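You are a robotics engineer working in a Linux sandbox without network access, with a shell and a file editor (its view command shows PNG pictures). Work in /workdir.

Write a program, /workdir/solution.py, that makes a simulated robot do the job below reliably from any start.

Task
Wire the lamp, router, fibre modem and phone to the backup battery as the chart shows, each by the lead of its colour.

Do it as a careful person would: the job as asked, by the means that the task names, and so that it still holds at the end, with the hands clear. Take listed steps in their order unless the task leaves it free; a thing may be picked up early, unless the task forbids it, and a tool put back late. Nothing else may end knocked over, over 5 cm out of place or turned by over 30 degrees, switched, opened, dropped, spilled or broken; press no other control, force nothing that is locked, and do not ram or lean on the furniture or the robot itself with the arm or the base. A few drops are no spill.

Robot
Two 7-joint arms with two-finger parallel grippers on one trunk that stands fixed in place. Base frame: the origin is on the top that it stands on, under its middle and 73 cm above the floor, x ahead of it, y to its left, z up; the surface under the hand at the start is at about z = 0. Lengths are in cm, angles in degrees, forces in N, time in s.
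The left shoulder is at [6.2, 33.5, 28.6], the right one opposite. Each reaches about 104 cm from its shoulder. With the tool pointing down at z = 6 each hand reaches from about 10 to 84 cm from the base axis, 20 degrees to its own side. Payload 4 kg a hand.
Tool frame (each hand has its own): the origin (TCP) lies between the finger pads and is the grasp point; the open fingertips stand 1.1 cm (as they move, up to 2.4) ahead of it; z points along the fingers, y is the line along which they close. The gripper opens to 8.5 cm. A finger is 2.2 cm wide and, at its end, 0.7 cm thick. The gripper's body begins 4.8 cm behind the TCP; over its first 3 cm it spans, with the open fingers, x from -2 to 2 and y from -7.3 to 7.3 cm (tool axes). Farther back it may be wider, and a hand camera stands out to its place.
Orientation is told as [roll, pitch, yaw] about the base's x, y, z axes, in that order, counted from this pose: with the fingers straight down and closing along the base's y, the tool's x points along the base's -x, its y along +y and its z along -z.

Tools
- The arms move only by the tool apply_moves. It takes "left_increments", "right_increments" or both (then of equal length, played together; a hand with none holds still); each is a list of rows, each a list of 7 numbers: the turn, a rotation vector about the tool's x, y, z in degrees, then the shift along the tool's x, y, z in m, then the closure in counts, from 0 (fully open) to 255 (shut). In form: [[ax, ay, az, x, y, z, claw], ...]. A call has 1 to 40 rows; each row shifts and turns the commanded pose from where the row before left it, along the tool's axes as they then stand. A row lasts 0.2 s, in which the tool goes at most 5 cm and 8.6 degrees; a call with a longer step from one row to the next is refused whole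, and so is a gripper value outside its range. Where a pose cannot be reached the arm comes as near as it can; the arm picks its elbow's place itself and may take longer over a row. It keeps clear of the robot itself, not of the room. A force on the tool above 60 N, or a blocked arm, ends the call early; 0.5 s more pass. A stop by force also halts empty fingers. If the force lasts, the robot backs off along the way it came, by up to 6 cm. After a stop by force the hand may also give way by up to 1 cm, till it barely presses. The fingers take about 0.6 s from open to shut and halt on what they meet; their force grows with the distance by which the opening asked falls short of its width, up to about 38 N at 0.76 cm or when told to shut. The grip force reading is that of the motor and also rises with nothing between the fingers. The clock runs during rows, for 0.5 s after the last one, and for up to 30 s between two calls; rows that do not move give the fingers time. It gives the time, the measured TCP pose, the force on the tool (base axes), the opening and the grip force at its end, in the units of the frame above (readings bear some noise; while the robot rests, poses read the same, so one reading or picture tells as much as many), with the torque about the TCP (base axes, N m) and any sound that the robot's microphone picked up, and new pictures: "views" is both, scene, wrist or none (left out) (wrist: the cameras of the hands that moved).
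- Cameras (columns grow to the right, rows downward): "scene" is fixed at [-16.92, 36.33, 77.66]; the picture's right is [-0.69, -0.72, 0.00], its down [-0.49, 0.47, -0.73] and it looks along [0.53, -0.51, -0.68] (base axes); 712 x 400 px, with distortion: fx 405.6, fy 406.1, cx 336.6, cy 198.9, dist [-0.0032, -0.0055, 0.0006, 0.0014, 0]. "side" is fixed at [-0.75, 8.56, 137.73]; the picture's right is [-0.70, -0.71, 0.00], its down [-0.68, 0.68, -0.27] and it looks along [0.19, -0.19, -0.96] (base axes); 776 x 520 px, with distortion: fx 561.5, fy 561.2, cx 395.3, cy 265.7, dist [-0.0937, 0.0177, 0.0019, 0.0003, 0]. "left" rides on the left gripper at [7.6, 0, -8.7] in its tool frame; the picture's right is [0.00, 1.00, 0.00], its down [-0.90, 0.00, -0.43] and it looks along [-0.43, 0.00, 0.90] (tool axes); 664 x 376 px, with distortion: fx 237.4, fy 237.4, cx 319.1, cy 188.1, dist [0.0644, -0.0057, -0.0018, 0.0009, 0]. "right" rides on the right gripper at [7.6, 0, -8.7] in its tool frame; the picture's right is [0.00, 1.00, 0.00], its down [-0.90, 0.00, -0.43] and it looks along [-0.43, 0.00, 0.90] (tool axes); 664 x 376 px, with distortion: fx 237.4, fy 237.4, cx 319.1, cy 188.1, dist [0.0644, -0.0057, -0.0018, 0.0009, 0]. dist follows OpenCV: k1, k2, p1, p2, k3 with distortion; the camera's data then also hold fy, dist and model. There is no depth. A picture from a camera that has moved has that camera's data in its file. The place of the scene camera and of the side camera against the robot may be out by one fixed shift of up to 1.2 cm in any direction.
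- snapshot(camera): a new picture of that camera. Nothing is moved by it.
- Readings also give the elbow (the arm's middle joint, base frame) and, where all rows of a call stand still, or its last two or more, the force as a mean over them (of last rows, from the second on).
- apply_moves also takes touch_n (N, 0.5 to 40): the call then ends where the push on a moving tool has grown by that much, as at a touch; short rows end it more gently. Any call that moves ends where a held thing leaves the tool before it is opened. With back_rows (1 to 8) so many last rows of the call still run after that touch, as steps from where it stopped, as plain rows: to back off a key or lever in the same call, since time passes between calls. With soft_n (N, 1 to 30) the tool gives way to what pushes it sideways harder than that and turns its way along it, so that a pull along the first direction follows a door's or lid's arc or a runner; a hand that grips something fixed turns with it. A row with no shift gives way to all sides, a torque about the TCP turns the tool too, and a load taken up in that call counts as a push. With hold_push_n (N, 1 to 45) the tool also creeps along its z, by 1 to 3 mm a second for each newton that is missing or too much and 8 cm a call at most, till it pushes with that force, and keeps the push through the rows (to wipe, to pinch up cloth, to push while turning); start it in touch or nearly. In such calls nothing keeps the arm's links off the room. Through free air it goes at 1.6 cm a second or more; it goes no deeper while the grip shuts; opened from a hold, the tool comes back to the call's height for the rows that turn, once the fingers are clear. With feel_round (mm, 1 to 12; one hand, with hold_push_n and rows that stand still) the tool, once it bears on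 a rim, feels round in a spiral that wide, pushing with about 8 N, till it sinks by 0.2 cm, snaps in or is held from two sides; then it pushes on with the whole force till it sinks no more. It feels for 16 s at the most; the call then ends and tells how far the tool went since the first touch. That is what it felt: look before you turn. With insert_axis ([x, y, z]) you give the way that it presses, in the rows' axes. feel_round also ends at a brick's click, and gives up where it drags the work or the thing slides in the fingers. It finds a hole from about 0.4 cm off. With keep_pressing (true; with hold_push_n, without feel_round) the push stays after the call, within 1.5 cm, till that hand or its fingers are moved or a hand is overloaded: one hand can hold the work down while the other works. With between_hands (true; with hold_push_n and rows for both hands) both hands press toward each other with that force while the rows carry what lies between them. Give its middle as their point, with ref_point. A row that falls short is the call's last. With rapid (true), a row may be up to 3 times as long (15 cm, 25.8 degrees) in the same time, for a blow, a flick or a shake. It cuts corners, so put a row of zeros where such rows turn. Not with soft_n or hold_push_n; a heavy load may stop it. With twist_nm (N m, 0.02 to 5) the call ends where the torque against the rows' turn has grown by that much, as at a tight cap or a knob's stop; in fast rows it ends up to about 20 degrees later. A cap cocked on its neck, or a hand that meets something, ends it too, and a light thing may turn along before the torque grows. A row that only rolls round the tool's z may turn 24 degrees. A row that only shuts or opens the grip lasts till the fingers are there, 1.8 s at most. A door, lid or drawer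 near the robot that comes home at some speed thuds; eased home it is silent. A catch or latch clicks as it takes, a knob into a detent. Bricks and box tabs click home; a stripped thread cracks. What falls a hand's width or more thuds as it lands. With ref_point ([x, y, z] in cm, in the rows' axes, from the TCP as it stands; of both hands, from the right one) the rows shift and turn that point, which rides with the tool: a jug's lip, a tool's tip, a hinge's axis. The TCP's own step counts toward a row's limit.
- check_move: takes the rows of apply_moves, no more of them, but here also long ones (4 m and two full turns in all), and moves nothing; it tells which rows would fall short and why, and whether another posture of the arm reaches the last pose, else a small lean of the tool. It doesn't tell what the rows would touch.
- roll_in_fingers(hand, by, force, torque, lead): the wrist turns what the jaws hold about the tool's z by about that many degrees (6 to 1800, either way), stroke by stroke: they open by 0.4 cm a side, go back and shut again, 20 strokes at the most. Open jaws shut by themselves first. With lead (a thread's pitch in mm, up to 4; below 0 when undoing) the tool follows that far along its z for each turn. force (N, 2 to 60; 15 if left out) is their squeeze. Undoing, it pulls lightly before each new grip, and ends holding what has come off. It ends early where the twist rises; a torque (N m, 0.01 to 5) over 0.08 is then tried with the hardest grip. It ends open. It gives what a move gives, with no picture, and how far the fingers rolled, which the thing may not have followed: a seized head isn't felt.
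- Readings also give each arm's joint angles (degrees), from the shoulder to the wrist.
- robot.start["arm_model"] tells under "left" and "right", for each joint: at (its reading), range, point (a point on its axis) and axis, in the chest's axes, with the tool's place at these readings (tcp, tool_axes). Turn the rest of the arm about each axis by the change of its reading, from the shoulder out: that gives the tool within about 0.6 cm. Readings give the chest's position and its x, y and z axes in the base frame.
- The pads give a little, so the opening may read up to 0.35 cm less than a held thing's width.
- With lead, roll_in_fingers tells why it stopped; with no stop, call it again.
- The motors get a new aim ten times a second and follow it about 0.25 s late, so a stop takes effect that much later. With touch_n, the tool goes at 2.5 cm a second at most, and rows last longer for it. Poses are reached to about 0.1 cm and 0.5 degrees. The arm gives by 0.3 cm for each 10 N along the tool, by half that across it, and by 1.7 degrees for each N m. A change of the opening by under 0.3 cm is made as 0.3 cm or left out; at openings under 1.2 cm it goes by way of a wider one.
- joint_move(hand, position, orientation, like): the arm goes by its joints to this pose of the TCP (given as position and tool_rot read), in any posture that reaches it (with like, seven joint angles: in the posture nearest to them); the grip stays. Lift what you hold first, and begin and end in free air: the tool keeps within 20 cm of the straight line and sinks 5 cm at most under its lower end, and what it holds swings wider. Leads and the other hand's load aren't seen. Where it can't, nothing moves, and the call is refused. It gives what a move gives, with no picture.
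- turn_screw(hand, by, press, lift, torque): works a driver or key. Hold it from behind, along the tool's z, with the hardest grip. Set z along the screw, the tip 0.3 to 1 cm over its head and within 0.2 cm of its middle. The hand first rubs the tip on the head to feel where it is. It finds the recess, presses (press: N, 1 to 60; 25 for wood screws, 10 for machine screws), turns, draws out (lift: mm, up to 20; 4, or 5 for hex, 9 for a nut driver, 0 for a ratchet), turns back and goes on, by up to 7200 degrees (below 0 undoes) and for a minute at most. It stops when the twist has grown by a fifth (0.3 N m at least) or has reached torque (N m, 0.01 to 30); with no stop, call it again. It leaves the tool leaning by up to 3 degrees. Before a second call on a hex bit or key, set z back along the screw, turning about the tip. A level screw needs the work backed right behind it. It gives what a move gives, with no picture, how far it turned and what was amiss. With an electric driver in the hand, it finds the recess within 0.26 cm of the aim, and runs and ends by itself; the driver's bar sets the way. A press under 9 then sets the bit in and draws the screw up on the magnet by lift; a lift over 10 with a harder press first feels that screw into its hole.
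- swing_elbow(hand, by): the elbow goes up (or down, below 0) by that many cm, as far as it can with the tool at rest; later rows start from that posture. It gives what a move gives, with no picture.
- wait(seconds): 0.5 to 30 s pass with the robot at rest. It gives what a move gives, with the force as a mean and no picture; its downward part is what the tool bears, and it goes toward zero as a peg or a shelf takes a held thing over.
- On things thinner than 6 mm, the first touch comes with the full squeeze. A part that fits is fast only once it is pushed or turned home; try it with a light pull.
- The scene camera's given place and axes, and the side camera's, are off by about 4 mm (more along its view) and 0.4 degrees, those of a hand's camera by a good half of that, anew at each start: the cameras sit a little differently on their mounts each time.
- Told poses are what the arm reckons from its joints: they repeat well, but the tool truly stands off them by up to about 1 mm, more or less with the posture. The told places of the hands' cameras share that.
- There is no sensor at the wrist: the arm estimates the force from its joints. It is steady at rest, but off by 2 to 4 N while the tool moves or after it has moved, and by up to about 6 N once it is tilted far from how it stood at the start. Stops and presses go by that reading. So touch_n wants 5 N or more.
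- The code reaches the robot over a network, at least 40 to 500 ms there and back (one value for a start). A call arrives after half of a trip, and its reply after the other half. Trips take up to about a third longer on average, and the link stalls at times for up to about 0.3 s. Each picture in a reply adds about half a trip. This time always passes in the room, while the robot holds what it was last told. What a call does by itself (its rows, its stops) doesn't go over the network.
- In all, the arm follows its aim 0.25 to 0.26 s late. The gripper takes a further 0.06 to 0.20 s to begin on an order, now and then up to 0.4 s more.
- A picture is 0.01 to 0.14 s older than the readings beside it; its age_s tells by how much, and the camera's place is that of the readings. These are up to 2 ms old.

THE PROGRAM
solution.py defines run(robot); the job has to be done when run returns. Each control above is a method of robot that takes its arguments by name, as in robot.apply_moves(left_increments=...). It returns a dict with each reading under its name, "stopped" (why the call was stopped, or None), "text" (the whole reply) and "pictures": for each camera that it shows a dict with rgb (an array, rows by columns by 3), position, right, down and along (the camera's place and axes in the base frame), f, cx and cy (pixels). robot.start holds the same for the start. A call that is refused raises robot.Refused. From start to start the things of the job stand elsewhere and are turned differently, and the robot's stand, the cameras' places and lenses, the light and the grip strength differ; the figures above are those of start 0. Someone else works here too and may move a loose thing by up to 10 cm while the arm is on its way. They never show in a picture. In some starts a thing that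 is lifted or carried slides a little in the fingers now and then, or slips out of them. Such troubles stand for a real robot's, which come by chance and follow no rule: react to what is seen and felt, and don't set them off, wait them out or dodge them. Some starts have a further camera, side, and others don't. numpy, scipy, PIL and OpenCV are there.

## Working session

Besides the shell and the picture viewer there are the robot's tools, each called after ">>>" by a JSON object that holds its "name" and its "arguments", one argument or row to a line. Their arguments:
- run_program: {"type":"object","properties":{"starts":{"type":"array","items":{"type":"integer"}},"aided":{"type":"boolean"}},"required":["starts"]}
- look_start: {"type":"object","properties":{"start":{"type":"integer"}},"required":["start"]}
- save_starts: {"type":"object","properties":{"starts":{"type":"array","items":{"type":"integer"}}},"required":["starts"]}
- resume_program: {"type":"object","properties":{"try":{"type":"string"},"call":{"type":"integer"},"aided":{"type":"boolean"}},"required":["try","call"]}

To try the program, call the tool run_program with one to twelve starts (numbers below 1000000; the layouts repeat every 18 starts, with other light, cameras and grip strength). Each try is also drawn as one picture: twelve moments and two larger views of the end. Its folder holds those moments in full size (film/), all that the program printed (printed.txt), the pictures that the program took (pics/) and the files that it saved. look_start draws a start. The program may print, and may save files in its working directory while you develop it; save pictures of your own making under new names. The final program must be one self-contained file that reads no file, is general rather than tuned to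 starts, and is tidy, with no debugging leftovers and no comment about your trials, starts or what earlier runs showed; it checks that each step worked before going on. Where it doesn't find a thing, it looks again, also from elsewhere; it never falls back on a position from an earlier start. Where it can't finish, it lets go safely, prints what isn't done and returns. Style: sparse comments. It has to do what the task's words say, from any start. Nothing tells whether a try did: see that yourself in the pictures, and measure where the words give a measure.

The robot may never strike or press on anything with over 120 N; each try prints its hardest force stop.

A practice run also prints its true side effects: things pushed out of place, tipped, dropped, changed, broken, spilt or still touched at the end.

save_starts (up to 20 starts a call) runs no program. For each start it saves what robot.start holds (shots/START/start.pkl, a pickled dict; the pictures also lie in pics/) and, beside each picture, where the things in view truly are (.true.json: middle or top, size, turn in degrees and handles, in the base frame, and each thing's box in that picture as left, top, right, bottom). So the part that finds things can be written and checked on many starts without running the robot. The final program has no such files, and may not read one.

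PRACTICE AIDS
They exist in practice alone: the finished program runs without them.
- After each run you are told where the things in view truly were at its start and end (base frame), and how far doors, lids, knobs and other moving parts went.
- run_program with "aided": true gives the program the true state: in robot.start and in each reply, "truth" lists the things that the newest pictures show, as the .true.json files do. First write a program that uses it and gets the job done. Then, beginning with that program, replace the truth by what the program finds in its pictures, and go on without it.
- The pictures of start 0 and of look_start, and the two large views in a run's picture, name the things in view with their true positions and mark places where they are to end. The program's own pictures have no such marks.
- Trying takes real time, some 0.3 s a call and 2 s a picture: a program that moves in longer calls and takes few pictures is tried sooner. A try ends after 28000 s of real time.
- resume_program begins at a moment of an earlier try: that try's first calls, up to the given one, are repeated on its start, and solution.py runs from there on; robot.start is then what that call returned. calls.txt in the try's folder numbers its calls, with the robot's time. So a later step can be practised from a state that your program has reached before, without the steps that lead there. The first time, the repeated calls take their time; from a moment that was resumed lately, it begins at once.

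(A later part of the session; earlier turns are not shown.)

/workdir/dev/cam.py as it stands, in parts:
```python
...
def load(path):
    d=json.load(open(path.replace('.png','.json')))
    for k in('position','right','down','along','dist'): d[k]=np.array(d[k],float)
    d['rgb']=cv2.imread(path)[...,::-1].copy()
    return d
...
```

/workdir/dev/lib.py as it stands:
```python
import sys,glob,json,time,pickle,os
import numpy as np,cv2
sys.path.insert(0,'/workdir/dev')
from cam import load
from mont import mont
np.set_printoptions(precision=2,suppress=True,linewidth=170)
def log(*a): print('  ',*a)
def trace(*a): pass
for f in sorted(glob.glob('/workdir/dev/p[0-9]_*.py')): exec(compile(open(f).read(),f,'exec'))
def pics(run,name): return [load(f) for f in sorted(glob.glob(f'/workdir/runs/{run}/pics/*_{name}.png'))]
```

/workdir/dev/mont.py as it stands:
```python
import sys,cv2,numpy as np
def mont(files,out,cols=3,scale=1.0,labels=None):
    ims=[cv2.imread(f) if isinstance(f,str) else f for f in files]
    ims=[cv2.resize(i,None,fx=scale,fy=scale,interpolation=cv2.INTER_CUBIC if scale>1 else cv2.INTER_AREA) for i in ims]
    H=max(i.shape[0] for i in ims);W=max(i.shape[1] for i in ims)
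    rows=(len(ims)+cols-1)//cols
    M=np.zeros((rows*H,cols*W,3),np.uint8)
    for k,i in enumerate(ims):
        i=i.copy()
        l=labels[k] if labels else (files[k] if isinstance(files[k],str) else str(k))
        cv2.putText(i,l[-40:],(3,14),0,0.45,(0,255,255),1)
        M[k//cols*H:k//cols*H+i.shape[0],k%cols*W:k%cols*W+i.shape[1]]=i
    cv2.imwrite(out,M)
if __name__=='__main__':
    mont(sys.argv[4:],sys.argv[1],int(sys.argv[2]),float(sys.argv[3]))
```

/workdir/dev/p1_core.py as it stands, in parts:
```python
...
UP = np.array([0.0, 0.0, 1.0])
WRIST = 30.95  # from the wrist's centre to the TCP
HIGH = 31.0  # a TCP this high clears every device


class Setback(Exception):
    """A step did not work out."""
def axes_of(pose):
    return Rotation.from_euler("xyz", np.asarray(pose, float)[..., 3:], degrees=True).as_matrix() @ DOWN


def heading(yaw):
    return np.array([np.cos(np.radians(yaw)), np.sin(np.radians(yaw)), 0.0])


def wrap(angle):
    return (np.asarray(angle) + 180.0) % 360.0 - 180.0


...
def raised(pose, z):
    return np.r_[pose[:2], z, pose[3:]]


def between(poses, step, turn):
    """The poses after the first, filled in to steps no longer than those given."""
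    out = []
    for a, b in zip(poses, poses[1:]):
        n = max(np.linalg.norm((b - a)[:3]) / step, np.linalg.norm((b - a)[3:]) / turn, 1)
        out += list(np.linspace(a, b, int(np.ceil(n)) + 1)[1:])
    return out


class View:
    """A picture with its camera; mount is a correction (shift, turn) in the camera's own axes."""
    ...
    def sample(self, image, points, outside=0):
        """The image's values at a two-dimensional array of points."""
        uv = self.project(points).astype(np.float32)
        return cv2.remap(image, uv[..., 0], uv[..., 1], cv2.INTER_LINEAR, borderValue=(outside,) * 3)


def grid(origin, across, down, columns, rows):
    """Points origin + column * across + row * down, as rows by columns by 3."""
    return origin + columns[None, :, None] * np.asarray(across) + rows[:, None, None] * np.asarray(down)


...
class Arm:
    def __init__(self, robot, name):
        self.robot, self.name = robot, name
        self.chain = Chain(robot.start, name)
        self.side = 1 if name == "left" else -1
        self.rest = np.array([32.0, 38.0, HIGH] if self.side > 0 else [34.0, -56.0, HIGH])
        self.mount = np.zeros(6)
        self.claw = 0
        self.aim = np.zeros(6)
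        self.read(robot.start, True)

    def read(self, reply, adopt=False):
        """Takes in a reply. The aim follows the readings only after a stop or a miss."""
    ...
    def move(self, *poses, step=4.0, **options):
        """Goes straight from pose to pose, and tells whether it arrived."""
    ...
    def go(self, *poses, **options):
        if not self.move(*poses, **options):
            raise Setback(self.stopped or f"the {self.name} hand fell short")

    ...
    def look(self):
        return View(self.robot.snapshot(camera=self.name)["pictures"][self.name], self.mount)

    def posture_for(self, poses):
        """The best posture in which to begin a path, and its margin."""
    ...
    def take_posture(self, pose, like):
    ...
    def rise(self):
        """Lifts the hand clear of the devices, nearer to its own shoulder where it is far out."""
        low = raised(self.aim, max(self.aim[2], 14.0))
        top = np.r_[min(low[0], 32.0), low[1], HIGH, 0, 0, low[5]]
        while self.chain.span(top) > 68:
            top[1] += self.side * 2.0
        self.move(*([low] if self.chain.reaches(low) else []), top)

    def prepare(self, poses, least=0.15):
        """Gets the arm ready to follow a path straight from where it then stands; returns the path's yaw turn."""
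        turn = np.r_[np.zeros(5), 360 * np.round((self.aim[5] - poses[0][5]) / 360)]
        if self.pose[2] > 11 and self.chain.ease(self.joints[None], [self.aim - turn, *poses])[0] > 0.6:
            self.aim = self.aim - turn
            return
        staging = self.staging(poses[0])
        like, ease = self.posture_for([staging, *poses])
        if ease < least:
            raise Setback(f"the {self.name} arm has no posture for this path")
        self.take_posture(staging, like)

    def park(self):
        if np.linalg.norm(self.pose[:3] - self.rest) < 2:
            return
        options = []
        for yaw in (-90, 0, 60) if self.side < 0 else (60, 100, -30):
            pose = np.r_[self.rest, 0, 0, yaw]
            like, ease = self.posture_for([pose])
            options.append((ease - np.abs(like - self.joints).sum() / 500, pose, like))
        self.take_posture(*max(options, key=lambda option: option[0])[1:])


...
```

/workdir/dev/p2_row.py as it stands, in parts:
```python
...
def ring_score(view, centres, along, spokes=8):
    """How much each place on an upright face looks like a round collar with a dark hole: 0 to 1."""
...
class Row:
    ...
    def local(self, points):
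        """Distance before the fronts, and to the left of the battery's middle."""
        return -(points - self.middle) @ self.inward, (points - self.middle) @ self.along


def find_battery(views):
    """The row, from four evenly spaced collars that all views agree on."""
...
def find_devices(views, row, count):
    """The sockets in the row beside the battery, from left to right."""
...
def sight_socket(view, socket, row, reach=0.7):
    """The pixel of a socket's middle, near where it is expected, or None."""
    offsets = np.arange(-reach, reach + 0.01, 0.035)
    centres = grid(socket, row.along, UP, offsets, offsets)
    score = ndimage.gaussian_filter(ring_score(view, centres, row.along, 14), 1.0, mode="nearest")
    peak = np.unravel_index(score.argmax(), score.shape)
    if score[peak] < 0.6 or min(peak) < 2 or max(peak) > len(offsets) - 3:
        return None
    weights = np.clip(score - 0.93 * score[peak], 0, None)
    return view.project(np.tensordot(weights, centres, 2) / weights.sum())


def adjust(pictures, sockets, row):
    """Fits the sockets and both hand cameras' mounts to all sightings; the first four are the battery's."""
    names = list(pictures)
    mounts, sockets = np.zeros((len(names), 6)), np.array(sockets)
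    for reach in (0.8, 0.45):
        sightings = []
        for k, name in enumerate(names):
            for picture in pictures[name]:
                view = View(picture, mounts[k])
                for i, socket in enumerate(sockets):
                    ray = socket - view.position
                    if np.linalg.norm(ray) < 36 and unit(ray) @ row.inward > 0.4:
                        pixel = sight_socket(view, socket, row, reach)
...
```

View /workdir/start0/pics/000_side.png

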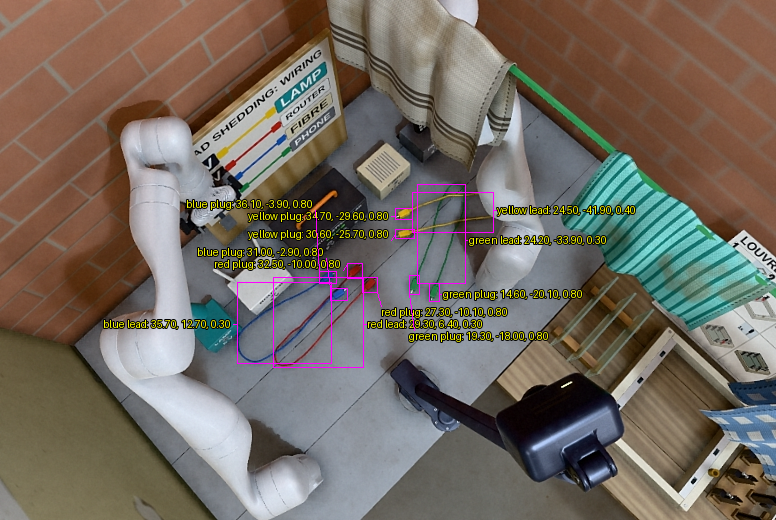

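```bash
cd /workdir; ls runs/004_start0 runs/004_start0/pics runs/003_start0/pics shots/0 shots/0/pics; cat dev/cam.py; cat shots/0/pics/000_side.true.json | head -c 3000; python3 dev/mont.py view/m.png 3 0.6 $(ls runs/004_start2/pics/*.png | tail -n 13)
```

```text
runs/003_start0/pics:
000_left.json
000_left.png
000_right.json
000_right.png
000_scene.json
000_scene.png
000_side.json
000_side.png
007_left.json
007_left.png
012_left.json
012_left.png
017_left.json
017_left.png
018_left.json
018_left.png
019_left.json
019_left.png
020_left.json
020_left.png
020_scene.json
020_scene.png
023_left.json
023_left.png
027_left.json
027_left.png
036_left.json
036_left.png
038_left.json
038_left.png
040_left.json
040_left.png
041_left.json
041_left.png
041_scene.json
041_scene.png
042_left.json
042_left.png
047_left.json
047_left.png
052_left.json
052_left.png
053_left.json
053_left.png
054_left.json
054_left.png
055_left.json
055_left.png
055_scene.json
055_scene.png
059_left.json
059_left.png
064_left.json
064_left.png
072_left.json
072_left.png
074_left.json
074_left.png
076_left.json
076_left.png
077_left.json
077_left.png
077_scene.json
077_scene.png

runs/004_start0:
calls.txt
film
film.png
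pics
printed.txt
solution.py

runs/004_start0/pics:
000_left.json
000_left.png
000_right.json
000_right.png
000_scene.json
000_scene.png
000_side.json
000_side.png
005_left.json
005_left.png
008_left.json
008_left.png
010_left.json
010_left.png
012_left.json
012_left.png
015_left.json
015_left.png
017_left.json
017_left.png
019_left.json
019_left.png
026_right.json
026_right.png
028_right.json
028_right.png
031_right.json
031_right.png
033_right.json
033_right.png
035_right.json
035_right.png
037_right.json
037_right.png

shots/0:
pics
start.pkl

shots/0/pics:
000_left.json
000_left.png
000_left.true.json
000_right.json
000_right.png
000_right.true.json
000_scene.json
000_scene.png
000_scene.true.json
000_side.json
000_side.png
000_side.true.json
import numpy as np, cv2, json
def load(path):
    d=json.load(open(path.replace('.png','.json')))
    for k in('position','right','down','along','dist'): d[k]=np.array(d[k],float)
    d['rgb']=cv2.imread(path)[...,::-1].copy()
    return d
def KD(c): return np.array([[c['f'],0,c['cx']],[0,c['fy'],c['cy']],[0,0,1.]]),c['dist']
def Rm(c): return np.array([c['right'],c['down'],c['along']])
def ray(c,uv):
    K,D=KD(c); n=cv2.undistortPoints(np.array(uv,float).reshape(-1,1,2),K,D).reshape(-1,2)
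    d=np.c_[n,np.ones(len(n))]@Rm(c); return d/np.linalg.norm(d,axis=1)[:,None]
def proj(c,P):
    P=np.array(P,float); q=(P-c['position'])@Rm(c).T
    x,y=q[...,0]/q[...,2],q[...,1]/q[...,2]; k1,k2,p1,p2,k3=c['dist']; r=x*x+y*y; g=1+k1*r+k2*r*r+k3*r**3
    return np.stack([c['f']*(x*g+2*p1*x*y+p2*(r+2*x*x))+c['cx'],c['fy']*(y*g+p1*(r+2*y*y)+2*p2*x*y)+c['cy']],-1)
def tri(cs,uvs):
    A=np.zeros((3,3));b=np.zeros(3)
    for c,uv in zip(cs,uvs):
        d=ray(c,uv)[0];M=np.eye(3)-np.outer(d,d);A+=M;b+=M@c['position']
    return np.linalg.solve(A,b)
def plane(c,o,a,b,na,nb,res):
    u,v=np.meshgrid(np.arange(na)*res,np.arange(nb)*res)
    P=np.array(o,float)+u[...,None]*np.array(a,float)+v[...,None]*np.array(b,float)
    uv=proj(c,P).astype(np.float32)
    uv[((P-c['position'])@c['along'])<0.3*np.linalg.norm(P-c['position'],axis=-1)]=-10
    return cv2.remap(c['rgb'],uv[...,0],uv[...,1],cv2.INTER_CUBIC)
{"time_s": 0.0, "things": [{"name": "yellow lead", "centre": [24.5, -41.9, 0.4], "corners": [[29.5, -27.7, 0.8], [15.7, -50.7, 0.2], [19.9, -52.3, 0.2], [34.0, -31.8, 0.8]], "top_z": 0.8, "box": [412, 192, 493, 232]}, {"name": "yellow plug", "centre": [30.6, -25.7, 0.8], "size": [1.6, 1.6, 5.0], "yaw": -118.0, "tilt": 90, "foot_top_z": [0.0, 1.6], "box": [395, 229, 414, 238]}, {"name": "yellow plug", "centre": [34.7, -29.6, 0.8], "size": [1.6, 1.6, 5.0], "yaw": -106.0, "tilt": 90, "foot_top_z": [0.0, 1.6], "box": [395, 208, 412, 219]}, {"name": "red lead", "centre": [29.3, 6.4, 0.3], "corners": [[31.1, 18.7, 0.2], [27.6, 19.0, 0.2], [27.2, -7.9, 0.8], [32.4, -7.7, 0.8]], "top_z": 0.8, "box": [273, 277, 363, 367]}, {"name": "red plug", "centre": [27.3, -10.1, 0.8], "size": [1.6, 1.6, 5.0], "yaw": 94.0, "tilt": 90, "foot_top_z": [0.0, 1.6], "box": [362, 277, 377, 292]}, {"name":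 "red plug", "centre": [32.5, -10.0, 0.8], "size": [1.6, 1.6, 5.0], "yaw": 84.0, "tilt": 90, "foot_top_z": [0.0, 1.6], "box": [347, 263, 362, 278]}, {"name": "blue lead", "centre": [35.7, 12.7, 0.3], "corners": [[33.7, 23.7, 0.3], [31.4, -0.7, 0.8], [36.5, -1.7, 0.8], [40.6, 22.3, 0.2]], "top_z": 0.8, "box": [237, 282, 331, 363]}, {"name": "blue plug", "centre": [31.0, -2.9, 0.8], "size": [1.6, 1.6, 5.0], "yaw": -147.0, "tilt": 90, "foot_top_z": [0.0, 1.6], "box": [330, 288, 347, 300]}, {"name": "blue plug", "centre": [36.1, -3.9, 0.8], "size": [1.6, 1.6, 5.0], "yaw": 68.0, "tilt": 90, "foot_top_z": [0.0, 1.6], "box": [319, 271, 336, 283]}, {"name": "green lead", "centre": [24.2, -33.9, 0.3], "corners": [[20.3, -20.0, 0.8], [15.6, -22.2, 0.8], [29.2, -46.0, 0.7], [31.4, -44.7, 0.4]], "top_z": 0.8, "box": [417, 184, 465, 283]}, {"name": "green plug", "centre": [14.6, -20.1, 0.8], "size": [1.6, 1.6, 5.0], "yaw": 146.0, "tilt": 90, "foot_top_z": [0.0, 1.6], "box": [429, 283, 439, 301]}, {"name": "green plug", "centre": [19.3, -18.0, 0.8], "size": [1.6, 1.6, 5.0], "yaw": 171.0, "tilt": 90, "foot_top_z": [0.0, 1.6], "box": [409, 275, 419, 294]}]}
```

View /workdir/view/m.png

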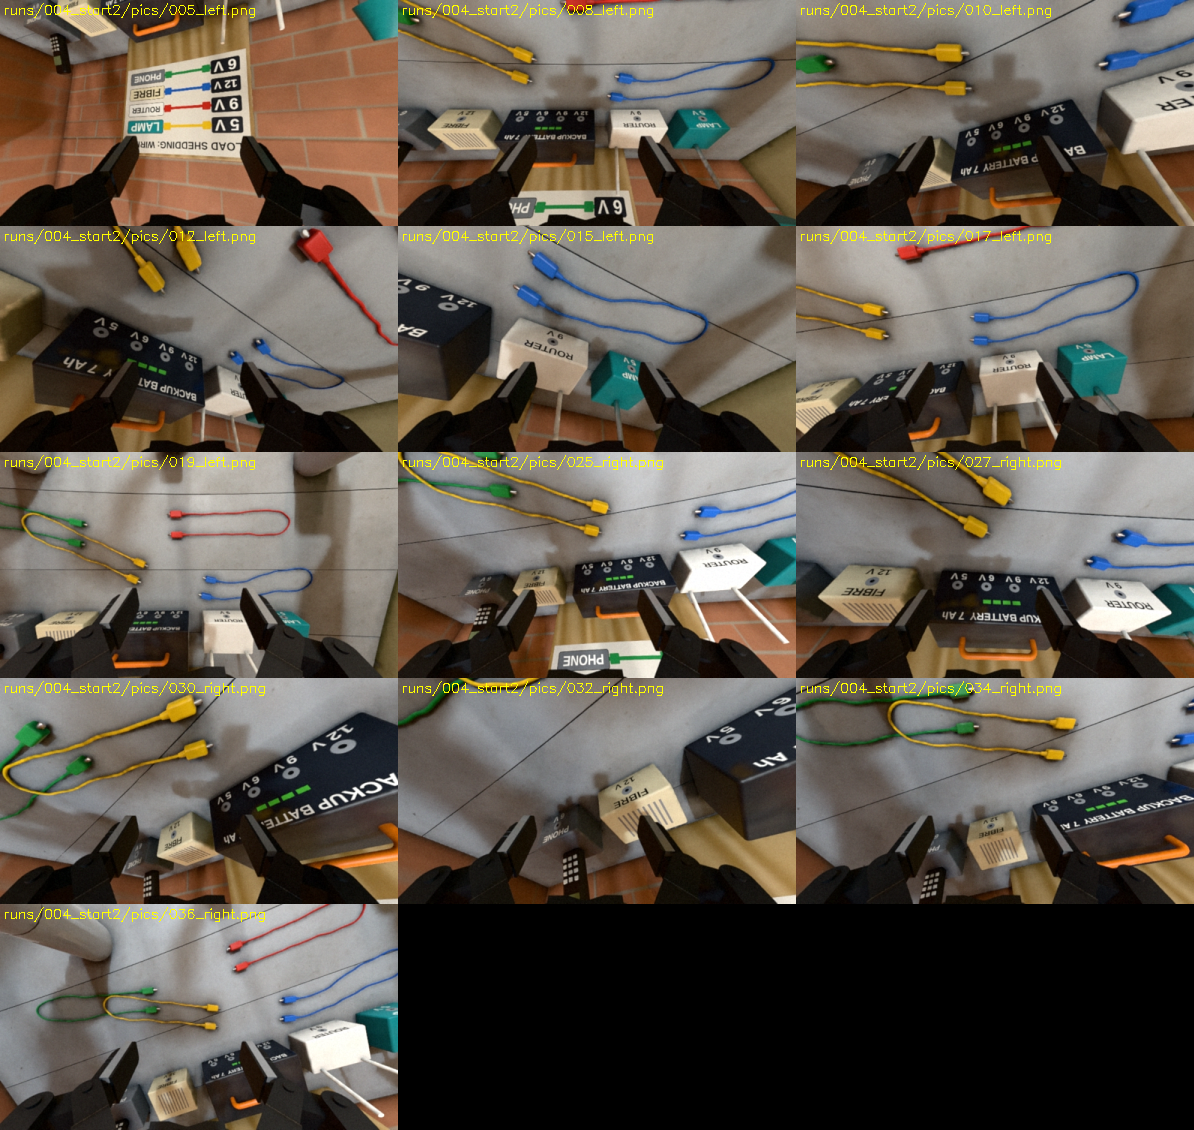

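```bash
cd /workdir; cat > dev/layouts.py <<'E'
exec(open('/workdir/dev/lib.py').read())
import json
ims=[]
col={'yellow':(0,220,255),'red':(0,0,255),'blue':(255,80,0),'green':(0,160,0)}
for s in range(18):
    th={}
    for f in glob.glob(f'/workdir/shots/{s}/pics/*.true.json'):
        for t in json.load(open(f))['things']: th[(t['name'],tuple(t['centre']))]=t
    print(s,[ (k[0][0],k[1][0],k[1][1],k[1][2]) for k in sorted(th) if 'plug' in k[0]])
E
python3 dev/layouts.py
```

```text
0 [('b', 31.0, -2.9, 0.8), ('b', 36.1, -3.9, 0.8), ('g', 14.6, -20.1, 0.8), ('g', 19.3, -18.0, 0.8), ('r', 27.3, -10.1, 0.8), ('r', 32.5, -10.0, 0.8), ('y', 30.6, -25.7, 0.8), ('y', 34.7, -29.6, 0.8)]
1 [('b', 31.3, 10.5, 0.8), ('b', 36.4, 11.2, 0.8), ('g', 20.6, -19.6, 0.8), ('g', 25.8, -18.6, 0.8), ('r', 19.1, -1.2, 0.8), ('r', 23.9, -3.1, 0.8), ('y', 31.0, -21.8, 0.8), ('y', 35.1, -25.0, 0.8)]
2 [('b', 36.7, 9.8, 0.8), ('b', 41.8, 8.6, 0.8), ('g', 21.5, -25.0, 0.8), ('g', 26.6, -26.2, 0.8), ('r', 19.0, 0.2, 0.8), ('r', 24.2, 0.3, 0.8), ('y', 31.8, -10.1, 0.8), ('y', 36.5, -12.3, 0.8)]
3 [('b', 28.3, -0.8, 0.8), ('b', 32.4, -4.0, 0.8), ('g', 20.9, -24.6, 0.8), ('g', 25.6, -24.5, 0.8), ('r', 26.0, 10.7, 0.8), ('r', 30.9, 12.5, 0.8), ('y', 36.6, -12.6, 0.8), ('y', 41.4, -14.6, 0.8)]
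4 [('b', 27.6, -6.2, 0.8), ('b', 32.1, -3.5, 0.8), ('g', 19.3, -29.4, 0.8), ('g', 24.3, -30.6, 0.8), ('r', 19.9, 7.4, 0.8), ('r', 24.9, 5.9, 0.8), ('y', 30.5, -17.1, 0.8), ('y', 35.6, -16.2, 0.8)]
5 [('b', 29.1, 2.4, 0.8), ('b', 34.1, 5.9, 0.8), ('g', 21.5, -13.2, 0.8), ('g', 25.6, -10.0, 0.8), ('r', 19.6, 4.3, 0.8), ('r', 24.7, 3.1, 0.8), ('y', 33.1, -10.6, 0.8), ('y', 38.3, -11.6, 0.8)]
6 [('b', 25.9, -5.8, 0.8), ('b', 30.5, -8.3, 0.8), ('g', 12.3, -20.4, 0.8), ('g', 17.4, -19.5, 0.8), ('r', 14.3, -1.0, 0.8), ('r', 18.8, 1.6, 0.8), ('y', 26.6, -28.5, 0.8), ('y', 31.7, -27.7, 0.8)]
7 [('b', 30.7, 1.7, 0.8), ('b', 35.8, 0.5, 0.8), ('g', 33.0, -7.6, 0.8), ('g', 38.2, -7.8, 0.8), ('r', 20.1, -9.7, 0.8), ('r', 24.1, -6.4, 0.8), ('y', 33.1, -18.7, 0.8), ('y', 38.3, -17.8, 0.8)]
8 [('b', 26.8, -4.6, 0.8), ('b', 32.0, -4.9, 0.8), ('g', 18.1, -32.9, 0.8), ('g', 22.7, -30.7, 0.8), ('r', 17.3, -2.2, 0.8), ('r', 21.7, 0.4, 0.8), ('y', 31.3, -19.4, 0.8), ('y', 36.1, -21.4, 0.8)]
9 [('b', 35.8, 7.0, 0.8), ('b', 40.5, 4.8, 0.8), ('g', 23.1, -21.5, 0.8), ('g', 28.3, -21.9, 0.8), ('r', 36.4, -6.2, 0.8), ('r', 40.6, -9.2, 0.8), ('y', 32.6, -20.9, 0.8), ('y', 36.6, -25.5, 0.8)]
10 [('b', 34.6, 1.6, 0.8), ('b', 39.2, -0.8, 0.8), ('g', 24.3, -25.0, 0.8), ('g', 28.9, -27.4, 0.8), ('r', 24.5, -0.1, 0.8), ('r', 29.2, 2.0, 0.8), ('y', 32.5, -9.3, 0.8), ('y', 37.5, -10.7, 0.8)]
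11 [('b', 35.2, -0.6, 0.8), ('b', 40.1, 0.9, 0.8), ('g', 26.4, -23.9, 0.8), ('g', 31.6, -24.4, 0.8), ('r', 25.0, 12.0, 0.8), ('r', 30.0, 10.6, 0.8), ('y', 28.8, -8.9, 0.8), ('y', 34.0, -9.5, 0.8)]
12 [('b', 36.4, 1.8, 0.8), ('b', 41.2, 4.0, 0.8), ('g', 20.5, -23.1, 0.8), ('g', 25.4, -24.8, 0.8), ('r', 21.7, 1.8, 0.8), ('r', 26.8, 2.7, 0.8), ('y', 29.9, -4.1, 0.8), ('y', 34.4, -6.7, 0.8)]
13 [('b', 32.5, 8.1, 0.8), ('b', 36.8, 10.9, 0.8), ('g', 21.5, -16.8, 0.8), ('g', 25.1, -16.3, 0.8), ('r', 20.0, -5.8, 0.8), ('r', 24.6, -3.4, 0.8), ('y', 32.8, -11.5, 0.8), ('y', 37.9, -12.0, 0.8)]
14 [('b', 32.6, -16.1, 0.8), ('b', 37.2, -13.6, 0.8), ('g', 16.1, -27.1, 0.8), ('g', 21.2, -28.2, 0.8), ('r', 19.5, -8.6, 0.8), ('r', 24.1, -11.4, 0.8), ('y', 27.2, -26.5, 0.8), ('y', 32.4, -26.9, 0.8)]
15 [('b', 28.7, 2.1, 0.8), ('b', 33.7, 0.8, 0.8), ('g', 20.8, -19.2, 0.8), ('g', 25.9, -20.2, 0.8), ('r', 23.2, -6.7, 0.8), ('r', 28.1, -5.2, 0.8), ('y', 37.0, -9.4, 0.8), ('y', 42.2, -9.2, 0.8)]
16 [('b', 33.3, 5.4, 0.8), ('b', 38.5, 4.8, 0.8), ('g', 17.1, -12.7, 0.8), ('g', 21.6, -10.0, 0.8), ('r', 21.9, -2.4, 0.8), ('r', 26.9, -1.1, 0.8), ('y', 34.6, -7.0, 0.8), ('y', 39.7, -6.2, 0.8)]
17 [('b', 34.8, 2.6, 0.8), ('b', 38.6, -0.1, 0.8), ('g', 19.2, -20.0, 0.8), ('g', 24.3, -19.0, 0.8), ('r', 23.5, -6.3, 0.8), ('r', 29.0, -6.3, 0.8), ('y', 33.5, -26.4, 0.8), ('y', 37.9, -23.7, 0.8)]
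```

```bash
cd /workdir; cat > dev/trace.py <<'E'
import pickle, time, traceback
np.set_printoptions(precision=2, suppress=True, linewidth=200)
_log = open('log.txt', 'w', buffering=1)
def log(*a): print(*a, file=_log)
def trace(arm, kind, pose, reply, extra):
    f = lambda v, n=1: ' '.join(f'{x:.{n}f}' for x in v)
    more = [l for l in reply['text'].split('\n') if l and not l.startswith(('left', 'right', 'chest', 't:'))]
    log(f"   t{reply['t']:.0f} {arm.name[0]} {kind} [{f(pose[:3],2)}|{f(pose[3:],0)}] err [{f((arm.pose-pose)[:3],2)}|{f(wrap(arm.pose-pose)[3:])}] F [{f(arm.force)}] w{arm.width} q[{f(arm.joints,0)}] {extra if len(extra) else ''} {more or ''}")
E
python3 - <<'E'
import re
s=open('/workdir/dev/p1_core.py').read()
s=s.replace('''HIGH = 31.0  # a TCP this high clears every device
''','''HIGH = 31.0  # a TCP this high clears every device
OVER = 12.0  # and this high, every plug and lead
OPEN = 8.5
''')
old=s[s.index("    def prepare(self"):s.index("    def park(self")]
new='''    def ease(self, poses):
        return self.posture_for([self.staging(poses[0]), overhead(poses[0]), *poses])[1]

    def travel(self, poses, fits):
        """Goes to the first pose from above, in a posture that suits the rest; fits tells if a path is free."""
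        poses = [overhead(poses[0]), *poses]
        if self.aim[2] < OVER - 0.5:
            self.move(overhead(self.aim))
        self.aim[5] = poses[0][5] + wrap(self.aim[5] - poses[0][5])
        direct = [self.aim, *poses]
        if self.chain.ease(self.joints[None], direct)[0] < 0.6 or not fits(between(direct[:2], 2.0, 10.0)):
            staging = self.staging(poses[0])
            like, ease = self.posture_for([staging, *poses])
            if ease < 0.1:
                raise Setback(f"the {self.name} arm has no posture for this path")
            self.take_posture(staging, like)
        self.go(*poses[:2])

'''
s=s.replace(old,new)
s=s.replace('''def between(''','''def overhead(pose):
    return raised(pose, max(pose[2], OVER))


def between(''')
s=s.replace('''        return View(self.robot.snapshot(camera=self.name)["pictures"][self.name], self.mount)
''','''        reply = self.robot.snapshot(camera=self.name)
        self.shots += 1  # DEV
        log('   look', self.name, self.shots, self.aim)  # DEV
        return View(reply["pictures"][self.name], self.mount)
''')
s=s.replace('''        self.claw = 0
        self.aim''','''        self.claw = 0
        self.shots = 0  # DEV
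        self.aim''')
open('/workdir/dev/p1_core.py','w').write(s)
E
cat > dev/p5_room.py <<'E'
def hand_points(opening):
    """Points on the outside of the gripper, its camera and the wrist, in the tool's frame."""
    half = opening / 2
    depths = np.arange(2.4, -8.1, -0.8)
    known = [-8.0, -7.0, -2.7, -1.0, 2.4]
    wide = np.interp(depths, known, [6.0, 6.1 + 0.15 * opening, min(half + 3.25, 7.4), half + 1.5, half + 0.7])
    thick = np.interp(depths, known, [2.0, 2.0, 1.95, 1.2, 1.1])
    points = [[a * x, b * y, z] for x, y, z in zip(thick, wide, depths) for a in (-1, 1) for b in (-1, -0.6, 0.6, 1)]
    for z in np.arange(-7.8, -31, -2.5):
        points += [heading(angle) * (3.75 if z > -15 else 4.6) + z * UP for angle in range(0, 360, 30)]
    return np.array(points + list(itertools.product((6.0, 10.2), (-2.8, 0, 2.8), (-7.5, -10.0, -12.5))))


class Room:
    """What the hands have to keep clear of."""

    def __init__(self, row, sockets, arms):
        self.row, self.sockets = row, sockets
        self.posts = [(arm.chain.shoulder[:2], 6.5) for arm in arms] + [(np.array([2.0, 0.0]), 6.0)]
        self.seated = set()

    def gap(self, points):
        """Roughly how far each point is from the nearest fixed thing."""
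        (before, aside), z = self.row.local(points), points[..., 2]
        gaps = [np.maximum(before, z - 7.0),
                np.maximum.reduce([before, z - 10.0, np.abs(aside) - 11.0]),
                np.maximum(before + 4.5, z - 21.0),
                before + 19.0, 64.0 - np.abs(aside)]
        gaps += [np.linalg.norm(points[..., :2] - centre, axis=-1) - radius for centre, radius in self.posts]
        for i, socket in enumerate(self.sockets):
            beside = np.abs(aside - self.row.local(socket)[1])
            if i >= len(OUTLETS):
                gaps.append(np.maximum.reduce([before - 0.8, beside - 5.0, np.abs(z - 25.0) - 4.0]))
            if i in self.seated:
                gaps.append(np.maximum.reduce([before - 4.5, beside - 0.8, z - SOCKET_HEIGHT - 0.8]))
        return np.minimum.reduce(gaps)

    def clearance(self, poses, opening=OPEN):
        poses = np.array(poses)
        return self.gap(poses[:, None, :3] + hand_points(opening) @ axes_of(poses).transpose(0, 2, 1)).min()


E
cat > dev/p6_survey.py <<'E'
class Survey:
    """Finds the sockets, calibrates the hand cameras on them and reads the chart."""

    def __init__(self, robot):
        self.left, self.right = self.arms = Arm(robot, "left"), Arm(robot, "right")
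        self.pictures = {arm.name: [] for arm in self.arms}
        self.room = None

    def bring(self, arm, poses, opening=OPEN):
        """Parks the other hand and takes this one to the first pose of a path."""
        for other in self.arms:
            if other is not arm:
                other.park()
        arm.travel(poses, lambda path: self.room is None or self.room.clearance(path, opening) > 0.5)

    def look_from(self, arm, poses):
        """A view from the first of the poses that the arm can take, or None."""
        for pose in poses:
            if (self.room is None or self.room.clearance([pose, overhead(pose)]) > 0.8) and arm.ease([pose]) > 0.3:
                try:
                    self.bring(arm, [pose])
                    return arm.look()
                except Setback as setback:
                    log('look failed', setback)  # DEV
                    arm.rise()
        log('no pose', pose)  # DEV
        return None

    def peer(self, arm, point, distance, z, yaw, leans=(20, 12, 6, 0)):
        """Adds a picture of a point in the row to those kept."""
        poses = (np.r_[point[:2] - distance * heading(yaw + turn)[:2], z, 0, -lean, yaw + turn]
                 for turn, lean in itertools.product((0, 15, -15, 30, -30), leans))
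        view = self.look_from(arm, poses)
        if view is not None:
            self.pictures[arm.name].append(view.picture)

    def views(self):
        return [View(picture, arm.mount) for arm in self.arms for picture in self.pictures[arm.name]]

    def nearest_arm(self, point):
        return self.left if self.room.row.local(point)[1] > 0 else self.right

    def find_row(self):
        for x, middle in (30, -6), (26, 6), (30, -16):
            for y, yaw in (middle + 8, -15), (middle - 6, 10):
                self.peer(self.left, np.array([x, y]), 0, 22, yaw)
            row = find_battery(self.views()[-2:])
            if row is not None:
                return row
        raise Setback("the battery was not found")

    def find_sockets(self, row):
        outlets = [row.at(0, aside, SOCKET_HEIGHT) for aside in OUTLETS]
        self.room = Room(row, outlets, self.arms)
        for shift in 0, 6, -6:
            for arm, aside, yaw in ((self.left, 2, -25), (self.left, 14, 30), (self.left, 32, 25),
                                    (self.right, -32, -30), (self.right, -14, -40), (self.right, -2, 10)):
                self.peer(arm, row.at(0, aside + shift, 0), 9, 14 if abs(aside) > 20 else 12, row.yaw + yaw)
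            devices = find_devices(self.views(), row, len(COLOURS))
            if len(devices) == len(COLOURS):
                return np.array(outlets + devices)
        raise Setback("not all devices were found")

    def refine(self, sockets, distance, yaw):
        """Looks closely at every socket, and tells whether all were seen often enough."""
        row = self.room.row
        self.room = Room(row, sockets, self.arms)
        for point in sorted([*sockets[4:], sockets[:2].mean(0), sockets[2:4].mean(0)], key=lambda p: row.local(p)[1]):
            arm = self.nearest_arm(point)
            self.peer(arm, point, distance, 7.5, row.yaw + arm.side * yaw)
        mounts, sockets, counts = adjust(self.pictures, sockets, row)
        for arm in self.arms:
            arm.mount = mounts[arm.name]
        before, aside = row.local(sockets)
        yaw = row.yaw + np.degrees(np.arctan(np.polyfit(aside, before, 1)[0]))
        self.room = Room(Row(sockets[:4].mean(0), yaw), sockets, self.arms)
        log('sockets', sockets, 'yaw', yaw)  # DEV
        return counts.min() >= 2

    def chart_view(self, before, z):
        row = self.room.row
        return self.look_from(self.left, (row.pose(before, aside, z, lean, -1.2 * aside)
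                                          for lean, aside in itertools.product((62, 55, 48), (10, 16, 4))))


E
cat > dev/t_survey.py <<'E'


def run(robot):
    s = Survey(robot)
    row = s.find_row()
    sockets = s.find_sockets(row)
    log('seen', s.refine(sockets, 6.5, 5))
    charts = [s.chart_view(8, 38), s.chart_view(2, 36)]
    table = []
    for arm, pose in (s.left, [30, 8, 28, 0, 15, 0]), (s.left, [30, -8, 28, 0, 15, 0]), (s.right, [30, -28, 28, 0, 15, -20]):
        table.append(s.look_from(arm, [np.array(pose, float)]))
    pickle.dump(dict(pictures=s.pictures, mounts={a.name: a.mount for a in s.arms}, sockets=s.room.sockets, row=(s.room.row.middle, s.room.row.yaw),
                     charts=[c and c.picture for c in charts], table=[t and t.picture for t in table]), open('data.pkl', 'wb'))
E
cat > dev/build.sh <<'E'
#!/bin/bash
# usage: build.sh [test file]
cd /workdir/dev
cat p1_core.py trace.py p[2-9]_*.py $1 > ../solution.py
python3 -m py_compile ../solution.py && wc -l ../solution.py
E
chmod +x dev/build.sh; dev/build.sh t_survey.py
```

```text
670 ../solution.py
```

>>> {"name": "run_program", "arguments": {
  "starts": [0,1,3]
}}

```text
start 0: the program ran to its end; ended at 115 s after 56 calls; force stops 0; side effects: none; picture: runs/005_start0/film.png
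truly, at the start (base frame, cm): yellow lead middle [24.5, -41.9, 0.4]; yellow plug middle [30.6, -25.7, 0.8], turned -118.0 degrees; yellow plug middle [34.7, -29.6, 0.8], turned -106.0 degrees; red lead middle [29.3, 6.4, 0.3]; red plug middle [27.3, -10.1, 0.8], turned 94.0 degrees; red plug middle [32.5, -10.0, 0.8], turned 84.0 degrees; blue lead middle [35.7, 12.7, 0.3]; blue plug middle [31.0, -2.9, 0.8], turned -147.0 degrees; blue plug middle [36.1, -3.9, 0.8], turned 68.0 degrees; green lead middle [24.2, -33.9, 0.3]; green plug middle [14.6, -20.1, 0.8], turned 146.0 degrees; green plug middle [19.3, -18.0, 0.8], turned 171.0 degrees
truly, at the end (base frame, cm): yellow lead middle [24.5, -41.9, 0.4]; yellow plug middle [30.6, -25.7, 0.8], turned -118.0 degrees; yellow plug middle [34.7, -29.6, 0.8], turned -106.0 degrees; red lead middle [29.3, 6.4, 0.3]; red plug middle [27.3, -10.1, 0.8], turned 94.0 degrees; red plug middle [32.5, -10.0, 0.8], turned 84.0 degrees; blue lead middle [35.7, 12.7, 0.3]; blue plug middle [31.0, -2.9, 0.8], turned -147.0 degrees; blue plug middle [36.1, -3.9, 0.8], turned 68.0 degrees; green lead middle [24.2, -33.9, 0.3]; green plug middle [14.6, -20.1, 0.8], turned 146.0 degrees; green plug middle [19.3, -18.0, 0.8], turned 171.0 degrees

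start 1: the program ran to its end; ended at 98 s after 56 calls; force stops 0; side effects: none; picture: runs/005_start1/film.png
truly, at the start (base frame, cm): yellow lead middle [26.5, -38.5, 0.4]; yellow plug middle [31.0, -21.8, 0.8], turned -108.0 degrees; yellow plug middle [35.1, -25.0, 0.8], turned -97.0 degrees; red lead middle [26.9, 13.4, 0.3]; red plug middle [19.1, -1.2, 0.8], turned 132.0 degrees; red plug middle [23.9, -3.1, 0.8], turned 84.0 degrees; blue lead middle [30.6, 27.0, 0.4]; blue plug middle [31.3, 10.5, 0.8], turned -67.0 degrees; blue plug middle [36.4, 11.2, 0.8], turned 106.0 degrees; green lead middle [25.7, -35.3, 0.4]; green plug middle [20.6, -19.6, 0.8], turned 146.0 degrees; green plug middle [25.8, -18.6, 0.8], turned 152.0 degrees
truly, at the end (base frame, cm): yellow lead middle [26.5, -38.5, 0.4]; yellow plug middle [31.0, -21.8, 0.8], turned -108.0 degrees; yellow plug middle [35.1, -25.0, 0.8], turned -97.0 degrees; red lead middle [26.9, 13.4, 0.3]; red plug middle [19.1, -1.2, 0.8], turned 132.0 degrees; red plug middle [23.9, -3.1, 0.8], turned 84.0 degrees; blue lead middle [30.6, 27.0, 0.4]; blue plug middle [31.3, 10.5, 0.8], turned -67.0 degrees; blue plug middle [36.4, 11.2, 0.8], turned 106.0 degrees; green lead middle [25.7, -35.3, 0.4]; green plug middle [20.6, -19.6, 0.8], turned 146.0 degrees; green plug middle [25.8, -18.6, 0.8], turned 152.0 degrees

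start 3: the program ran to its end; ended at 92 s after 54 calls; force stops 0; side effects: none; picture: runs/005_start3/film.png
truly, at the start (base frame, cm): yellow lead middle [33.0, -29.0, 0.3]; yellow plug middle [36.6, -12.6, 0.8], turned 159.0 degrees; yellow plug middle [41.4, -14.6, 0.8], turned 65.0 degrees; red lead middle [22.7, 27.1, 0.3]; red plug middle [26.0, 10.7, 0.8], turned 112.0 degrees; red plug middle [30.9, 12.5, 0.8], turned 109.0 degrees; blue lead middle [36.6, 12.6, 0.3]; blue plug middle [28.3, -0.8, 0.8], turned 60.0 degrees; blue plug middle [32.4, -4.0, 0.8], turned 63.0 degrees; green lead middle [27.0, -40.6, 0.4]; green plug middle [20.9, -24.6, 0.8], turned 94.0 degrees; green plug middle [25.6, -24.5, 0.8], turned -78.0 degrees
truly, at the end (base frame, cm): yellow lead middle [33.0, -29.0, 0.3]; yellow plug middle [36.6, -12.6, 0.8], turned 159.0 degrees; yellow plug middle [41.4, -14.6, 0.8], turned 65.0 degrees; red lead middle [22.7, 27.1, 0.3]; red plug middle [26.0, 10.7, 0.8], turned 112.0 degrees; red plug middle [30.9, 12.5, 0.8], turned 109.0 degrees; blue lead middle [36.6, 12.6, 0.3]; blue plug middle [28.3, -0.8, 0.8], turned 60.0 degrees; blue plug middle [32.4, -4.0, 0.8], turned 63.0 degrees; green lead middle [27.0, -40.6, 0.4]; green plug middle [20.9, -24.6, 0.8], turned 94.0 degrees; green plug middle [25.6, -24.5, 0.8], turned -78.0 degrees
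```

```bash
cd /workdir; ls runs/005_start0; grep -v '^   t' runs/005_start0/log.txt; for s in 1 3; do grep -v '^   ' runs/005_start$s/log.txt; done; python3 dev/mont.py view/m.png 4 0.5 $(ls runs/005_start0/pics/*.png | tail -n +5)
```

```text
calls.txt
data.pkl
film
film.png
log.txt
pics
printed.txt
solution.py
   look left 1 [ 30.   2.  22.   0. -20. -15.]
   look left 2 [ 30. -12.  22.   0. -20.  10.]
battery score 0.860736
   look left 3 [ 33.25  -6.52  12.     0.   -20.   -27.  ]
   look left 4 [ 33.74  -2.83  12.     0.   -20.    28.  ]
   look left 5 [ 34.03  15.86  14.     0.   -20.    23.  ]
   look right 1 [ 32.45 -39.81  14.     0.   -12.   -32.  ]
   look right 2 [ 34.02 -20.57  12.     0.   -20.   -42.  ]
   look right 3 [ 32.22 -15.85  12.     0.   -12.     8.  ]
device 21.6 0.98
device -20.9 0.97
device 36.9 0.91
device -36.0 0.79
next best 0.62
   look right 4 [ 34.83 -47.87   7.5    0.   -12.    -7.  ]
   look right 5 [ 34.88 -32.75   7.5    0.    -6.    -7.  ]
   look right 6 [ 34.57 -16.8    7.5    0.   -20.    -7.  ]
   look left 6 [ 34.88  -7.94   7.5    0.   -20.     3.  ]
   look left 7 [ 34.64   8.64   7.5    0.   -20.     3.  ]
   look left 8 [34.58 24.01  7.5   0.   -6.    3.  ]
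adjust rms 0.195 counts [7 8 7 7 3 8 6 3] mounts [[-0.09, 0.21, 0.26, 0.04, -0.04, -0.23], [0.07, 0.11, 0.12, 0.06, 0.2, 0.02]]
sockets [[ 41.5   -5.06   3.5 ]
 [ 41.48 -10.05   3.5 ]
 [ 41.47 -15.06   3.5 ]
 [ 41.46 -20.06   3.5 ]
 [ 41.5   24.45   3.5 ]
 [ 41.46   8.94   3.51]
 [ 41.42 -33.55   3.5 ]
 [ 41.37 -48.53   3.5 ]] yaw -0.09314909437802643
seen True
   look left 9 [ 33.5    3.46  38.     0.   -62.   -19.29]
   look left 10 [ 39.49  -2.55  36.     0.   -62.   -12.09]
   look left 11 [30.  8. 28.  0. 15.  0.]
   look left 12 [30. -8. 28.  0. 15.  0.]
   look right 7 [ 30. -28.  28.   0.  15. -20.]
battery score 0.88419676
device 21.7 0.98
device -21.3 0.97
device 37.2 0.91
device -36.6 0.7
next best 0.58
adjust rms 0.205 counts [7 8 8 7 3 8 7 0] mounts [[0.22, -0.04, 0.38, 0.11, 0.0, -0.28], [-0.2, -0.08, -0.08, 0.04, 0.08, -0.19]]
sockets [[ 41.45  -0.04   3.5 ]
 [ 41.44  -5.03   3.49]
 [ 41.44 -10.02   3.5 ]
 [ 41.44 -15.01   3.5 ]
 [ 41.45  29.46   3.51]
 [ 41.43  13.97   3.5 ]
 [ 41.47 -28.53   3.49]
 [ 41.46 -44.46   3.5 ]] yaw 0.01693855354210294
seen False
battery score 0.859397
device -21.0 0.98
device 21.6 0.97
device 37.0 0.91
device -36.3 0.91
next best 0.61
adjust rms 0.265 counts [6 6 7 7 3 7 6 3] mounts [[0.1, -0.05, 0.12, 0.06, -0.06, -0.08], [0.09, 0.1, -0.09, 0.26, -0.14, 0.11]]
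sockets [[ 46.43   0.08   3.51]
 [ 46.43  -4.94   3.49]
 [ 46.44  -9.95   3.5 ]
 [ 46.45 -14.96   3.5 ]
 [ 46.44  29.59   3.5 ]
 [ 46.41  14.08   3.5 ]
 [ 46.46 -28.47   3.5 ]
 [ 46.5  -43.47   3.5 ]] yaw 0.05420505055703462
seen True
```

View /workdir/view/m.png

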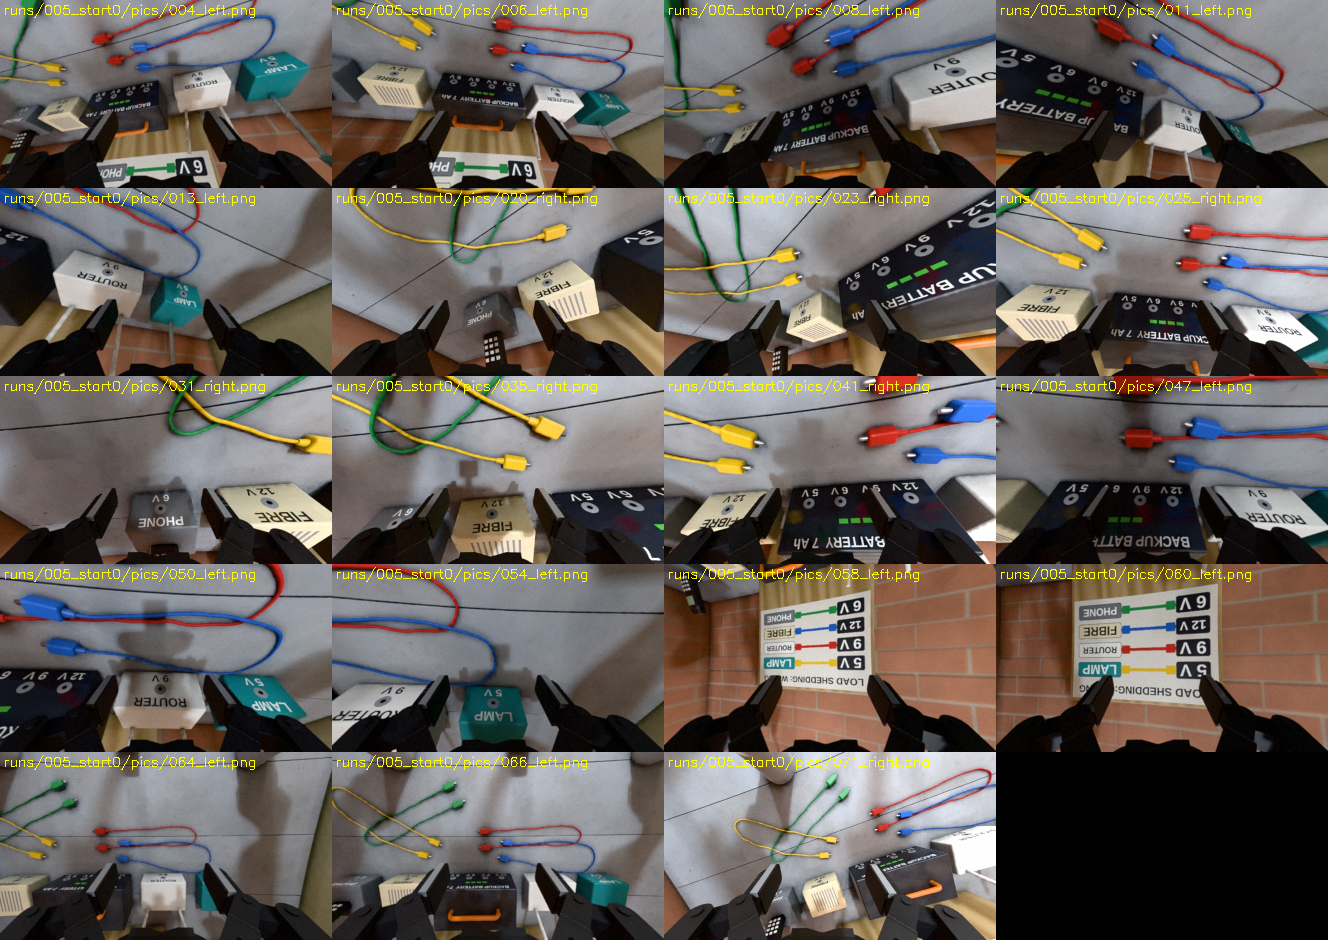

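```bash
cd /workdir; cat > dev/x.py <<'E'
exec(open('/workdir/dev/lib.py').read())
ims=[]
for s in 0,1,3:
    d=pickle.load(open(f'/workdir/runs/005_start{s}/data.pkl','rb'))
    row=Row(*d['row']); S=d['sockets']
    for k in (0,3,4):
        v=View(d['pictures']['right'][k],d['mounts']['right'])
        o=np.arange(-3,3,0.025)
        ims.append(v.sample(v.rgb,grid(S[7],-row.along,-UP,o,o))[...,::-1])
        o=np.arange(-1.5,1.5,0.05)
        sc=ring_score(v,grid(S[7],-row.along,-UP,o,o),row.along,14); print(s,k,sc.max(),o[np.array(np.unravel_index(sc.argmax(),sc.shape))])
mont(ims,'/workdir/view/m.png',3,0.8)
E
python3 dev/x.py
```

```text
0 0 0.9703126 [-0.05  0.05]
0 3 0.9839832 [0. 0.]
0 4 0.87666404 [0.05 0.  ]
1 0 0.9874719 [ 0.  -0.9]
1 3 0.97895455 [ 0.   -0.95]
1 4 0.98173267 [-0.05 -1.  ]
3 0 0.9800955 [0. 0.]
3 3 0.99006754 [0. 0.]
3 4 0.98767996 [0. 0.]
```

View /workdir/view/m.png

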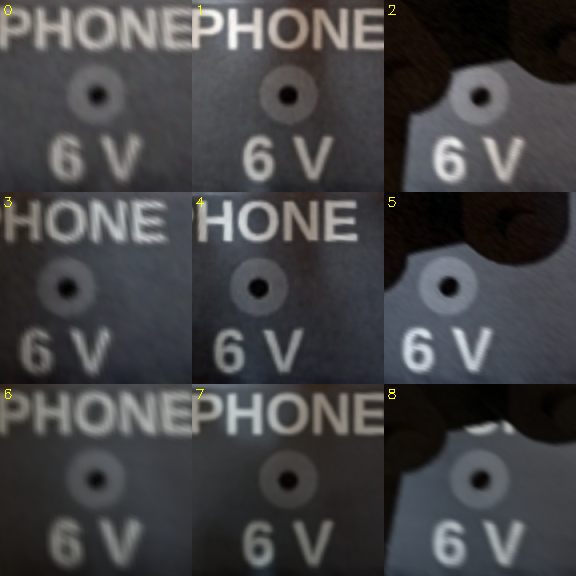

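```bash
cd /workdir; python3 - <<'E'
s=open('dev/p2_row.py').read()
s=s.replace("offsets = np.arange(-reach, reach + 0.01, 0.035)","offsets = np.linspace(-reach, reach, 41)")
s=s.replace("for reach in (0.8, 0.45):","for reach in (1.6, 0.5):")
open('dev/p2_row.py','w').write(s)
E
dev/build.sh t_survey.py
```

```text
670 ../solution.py
```

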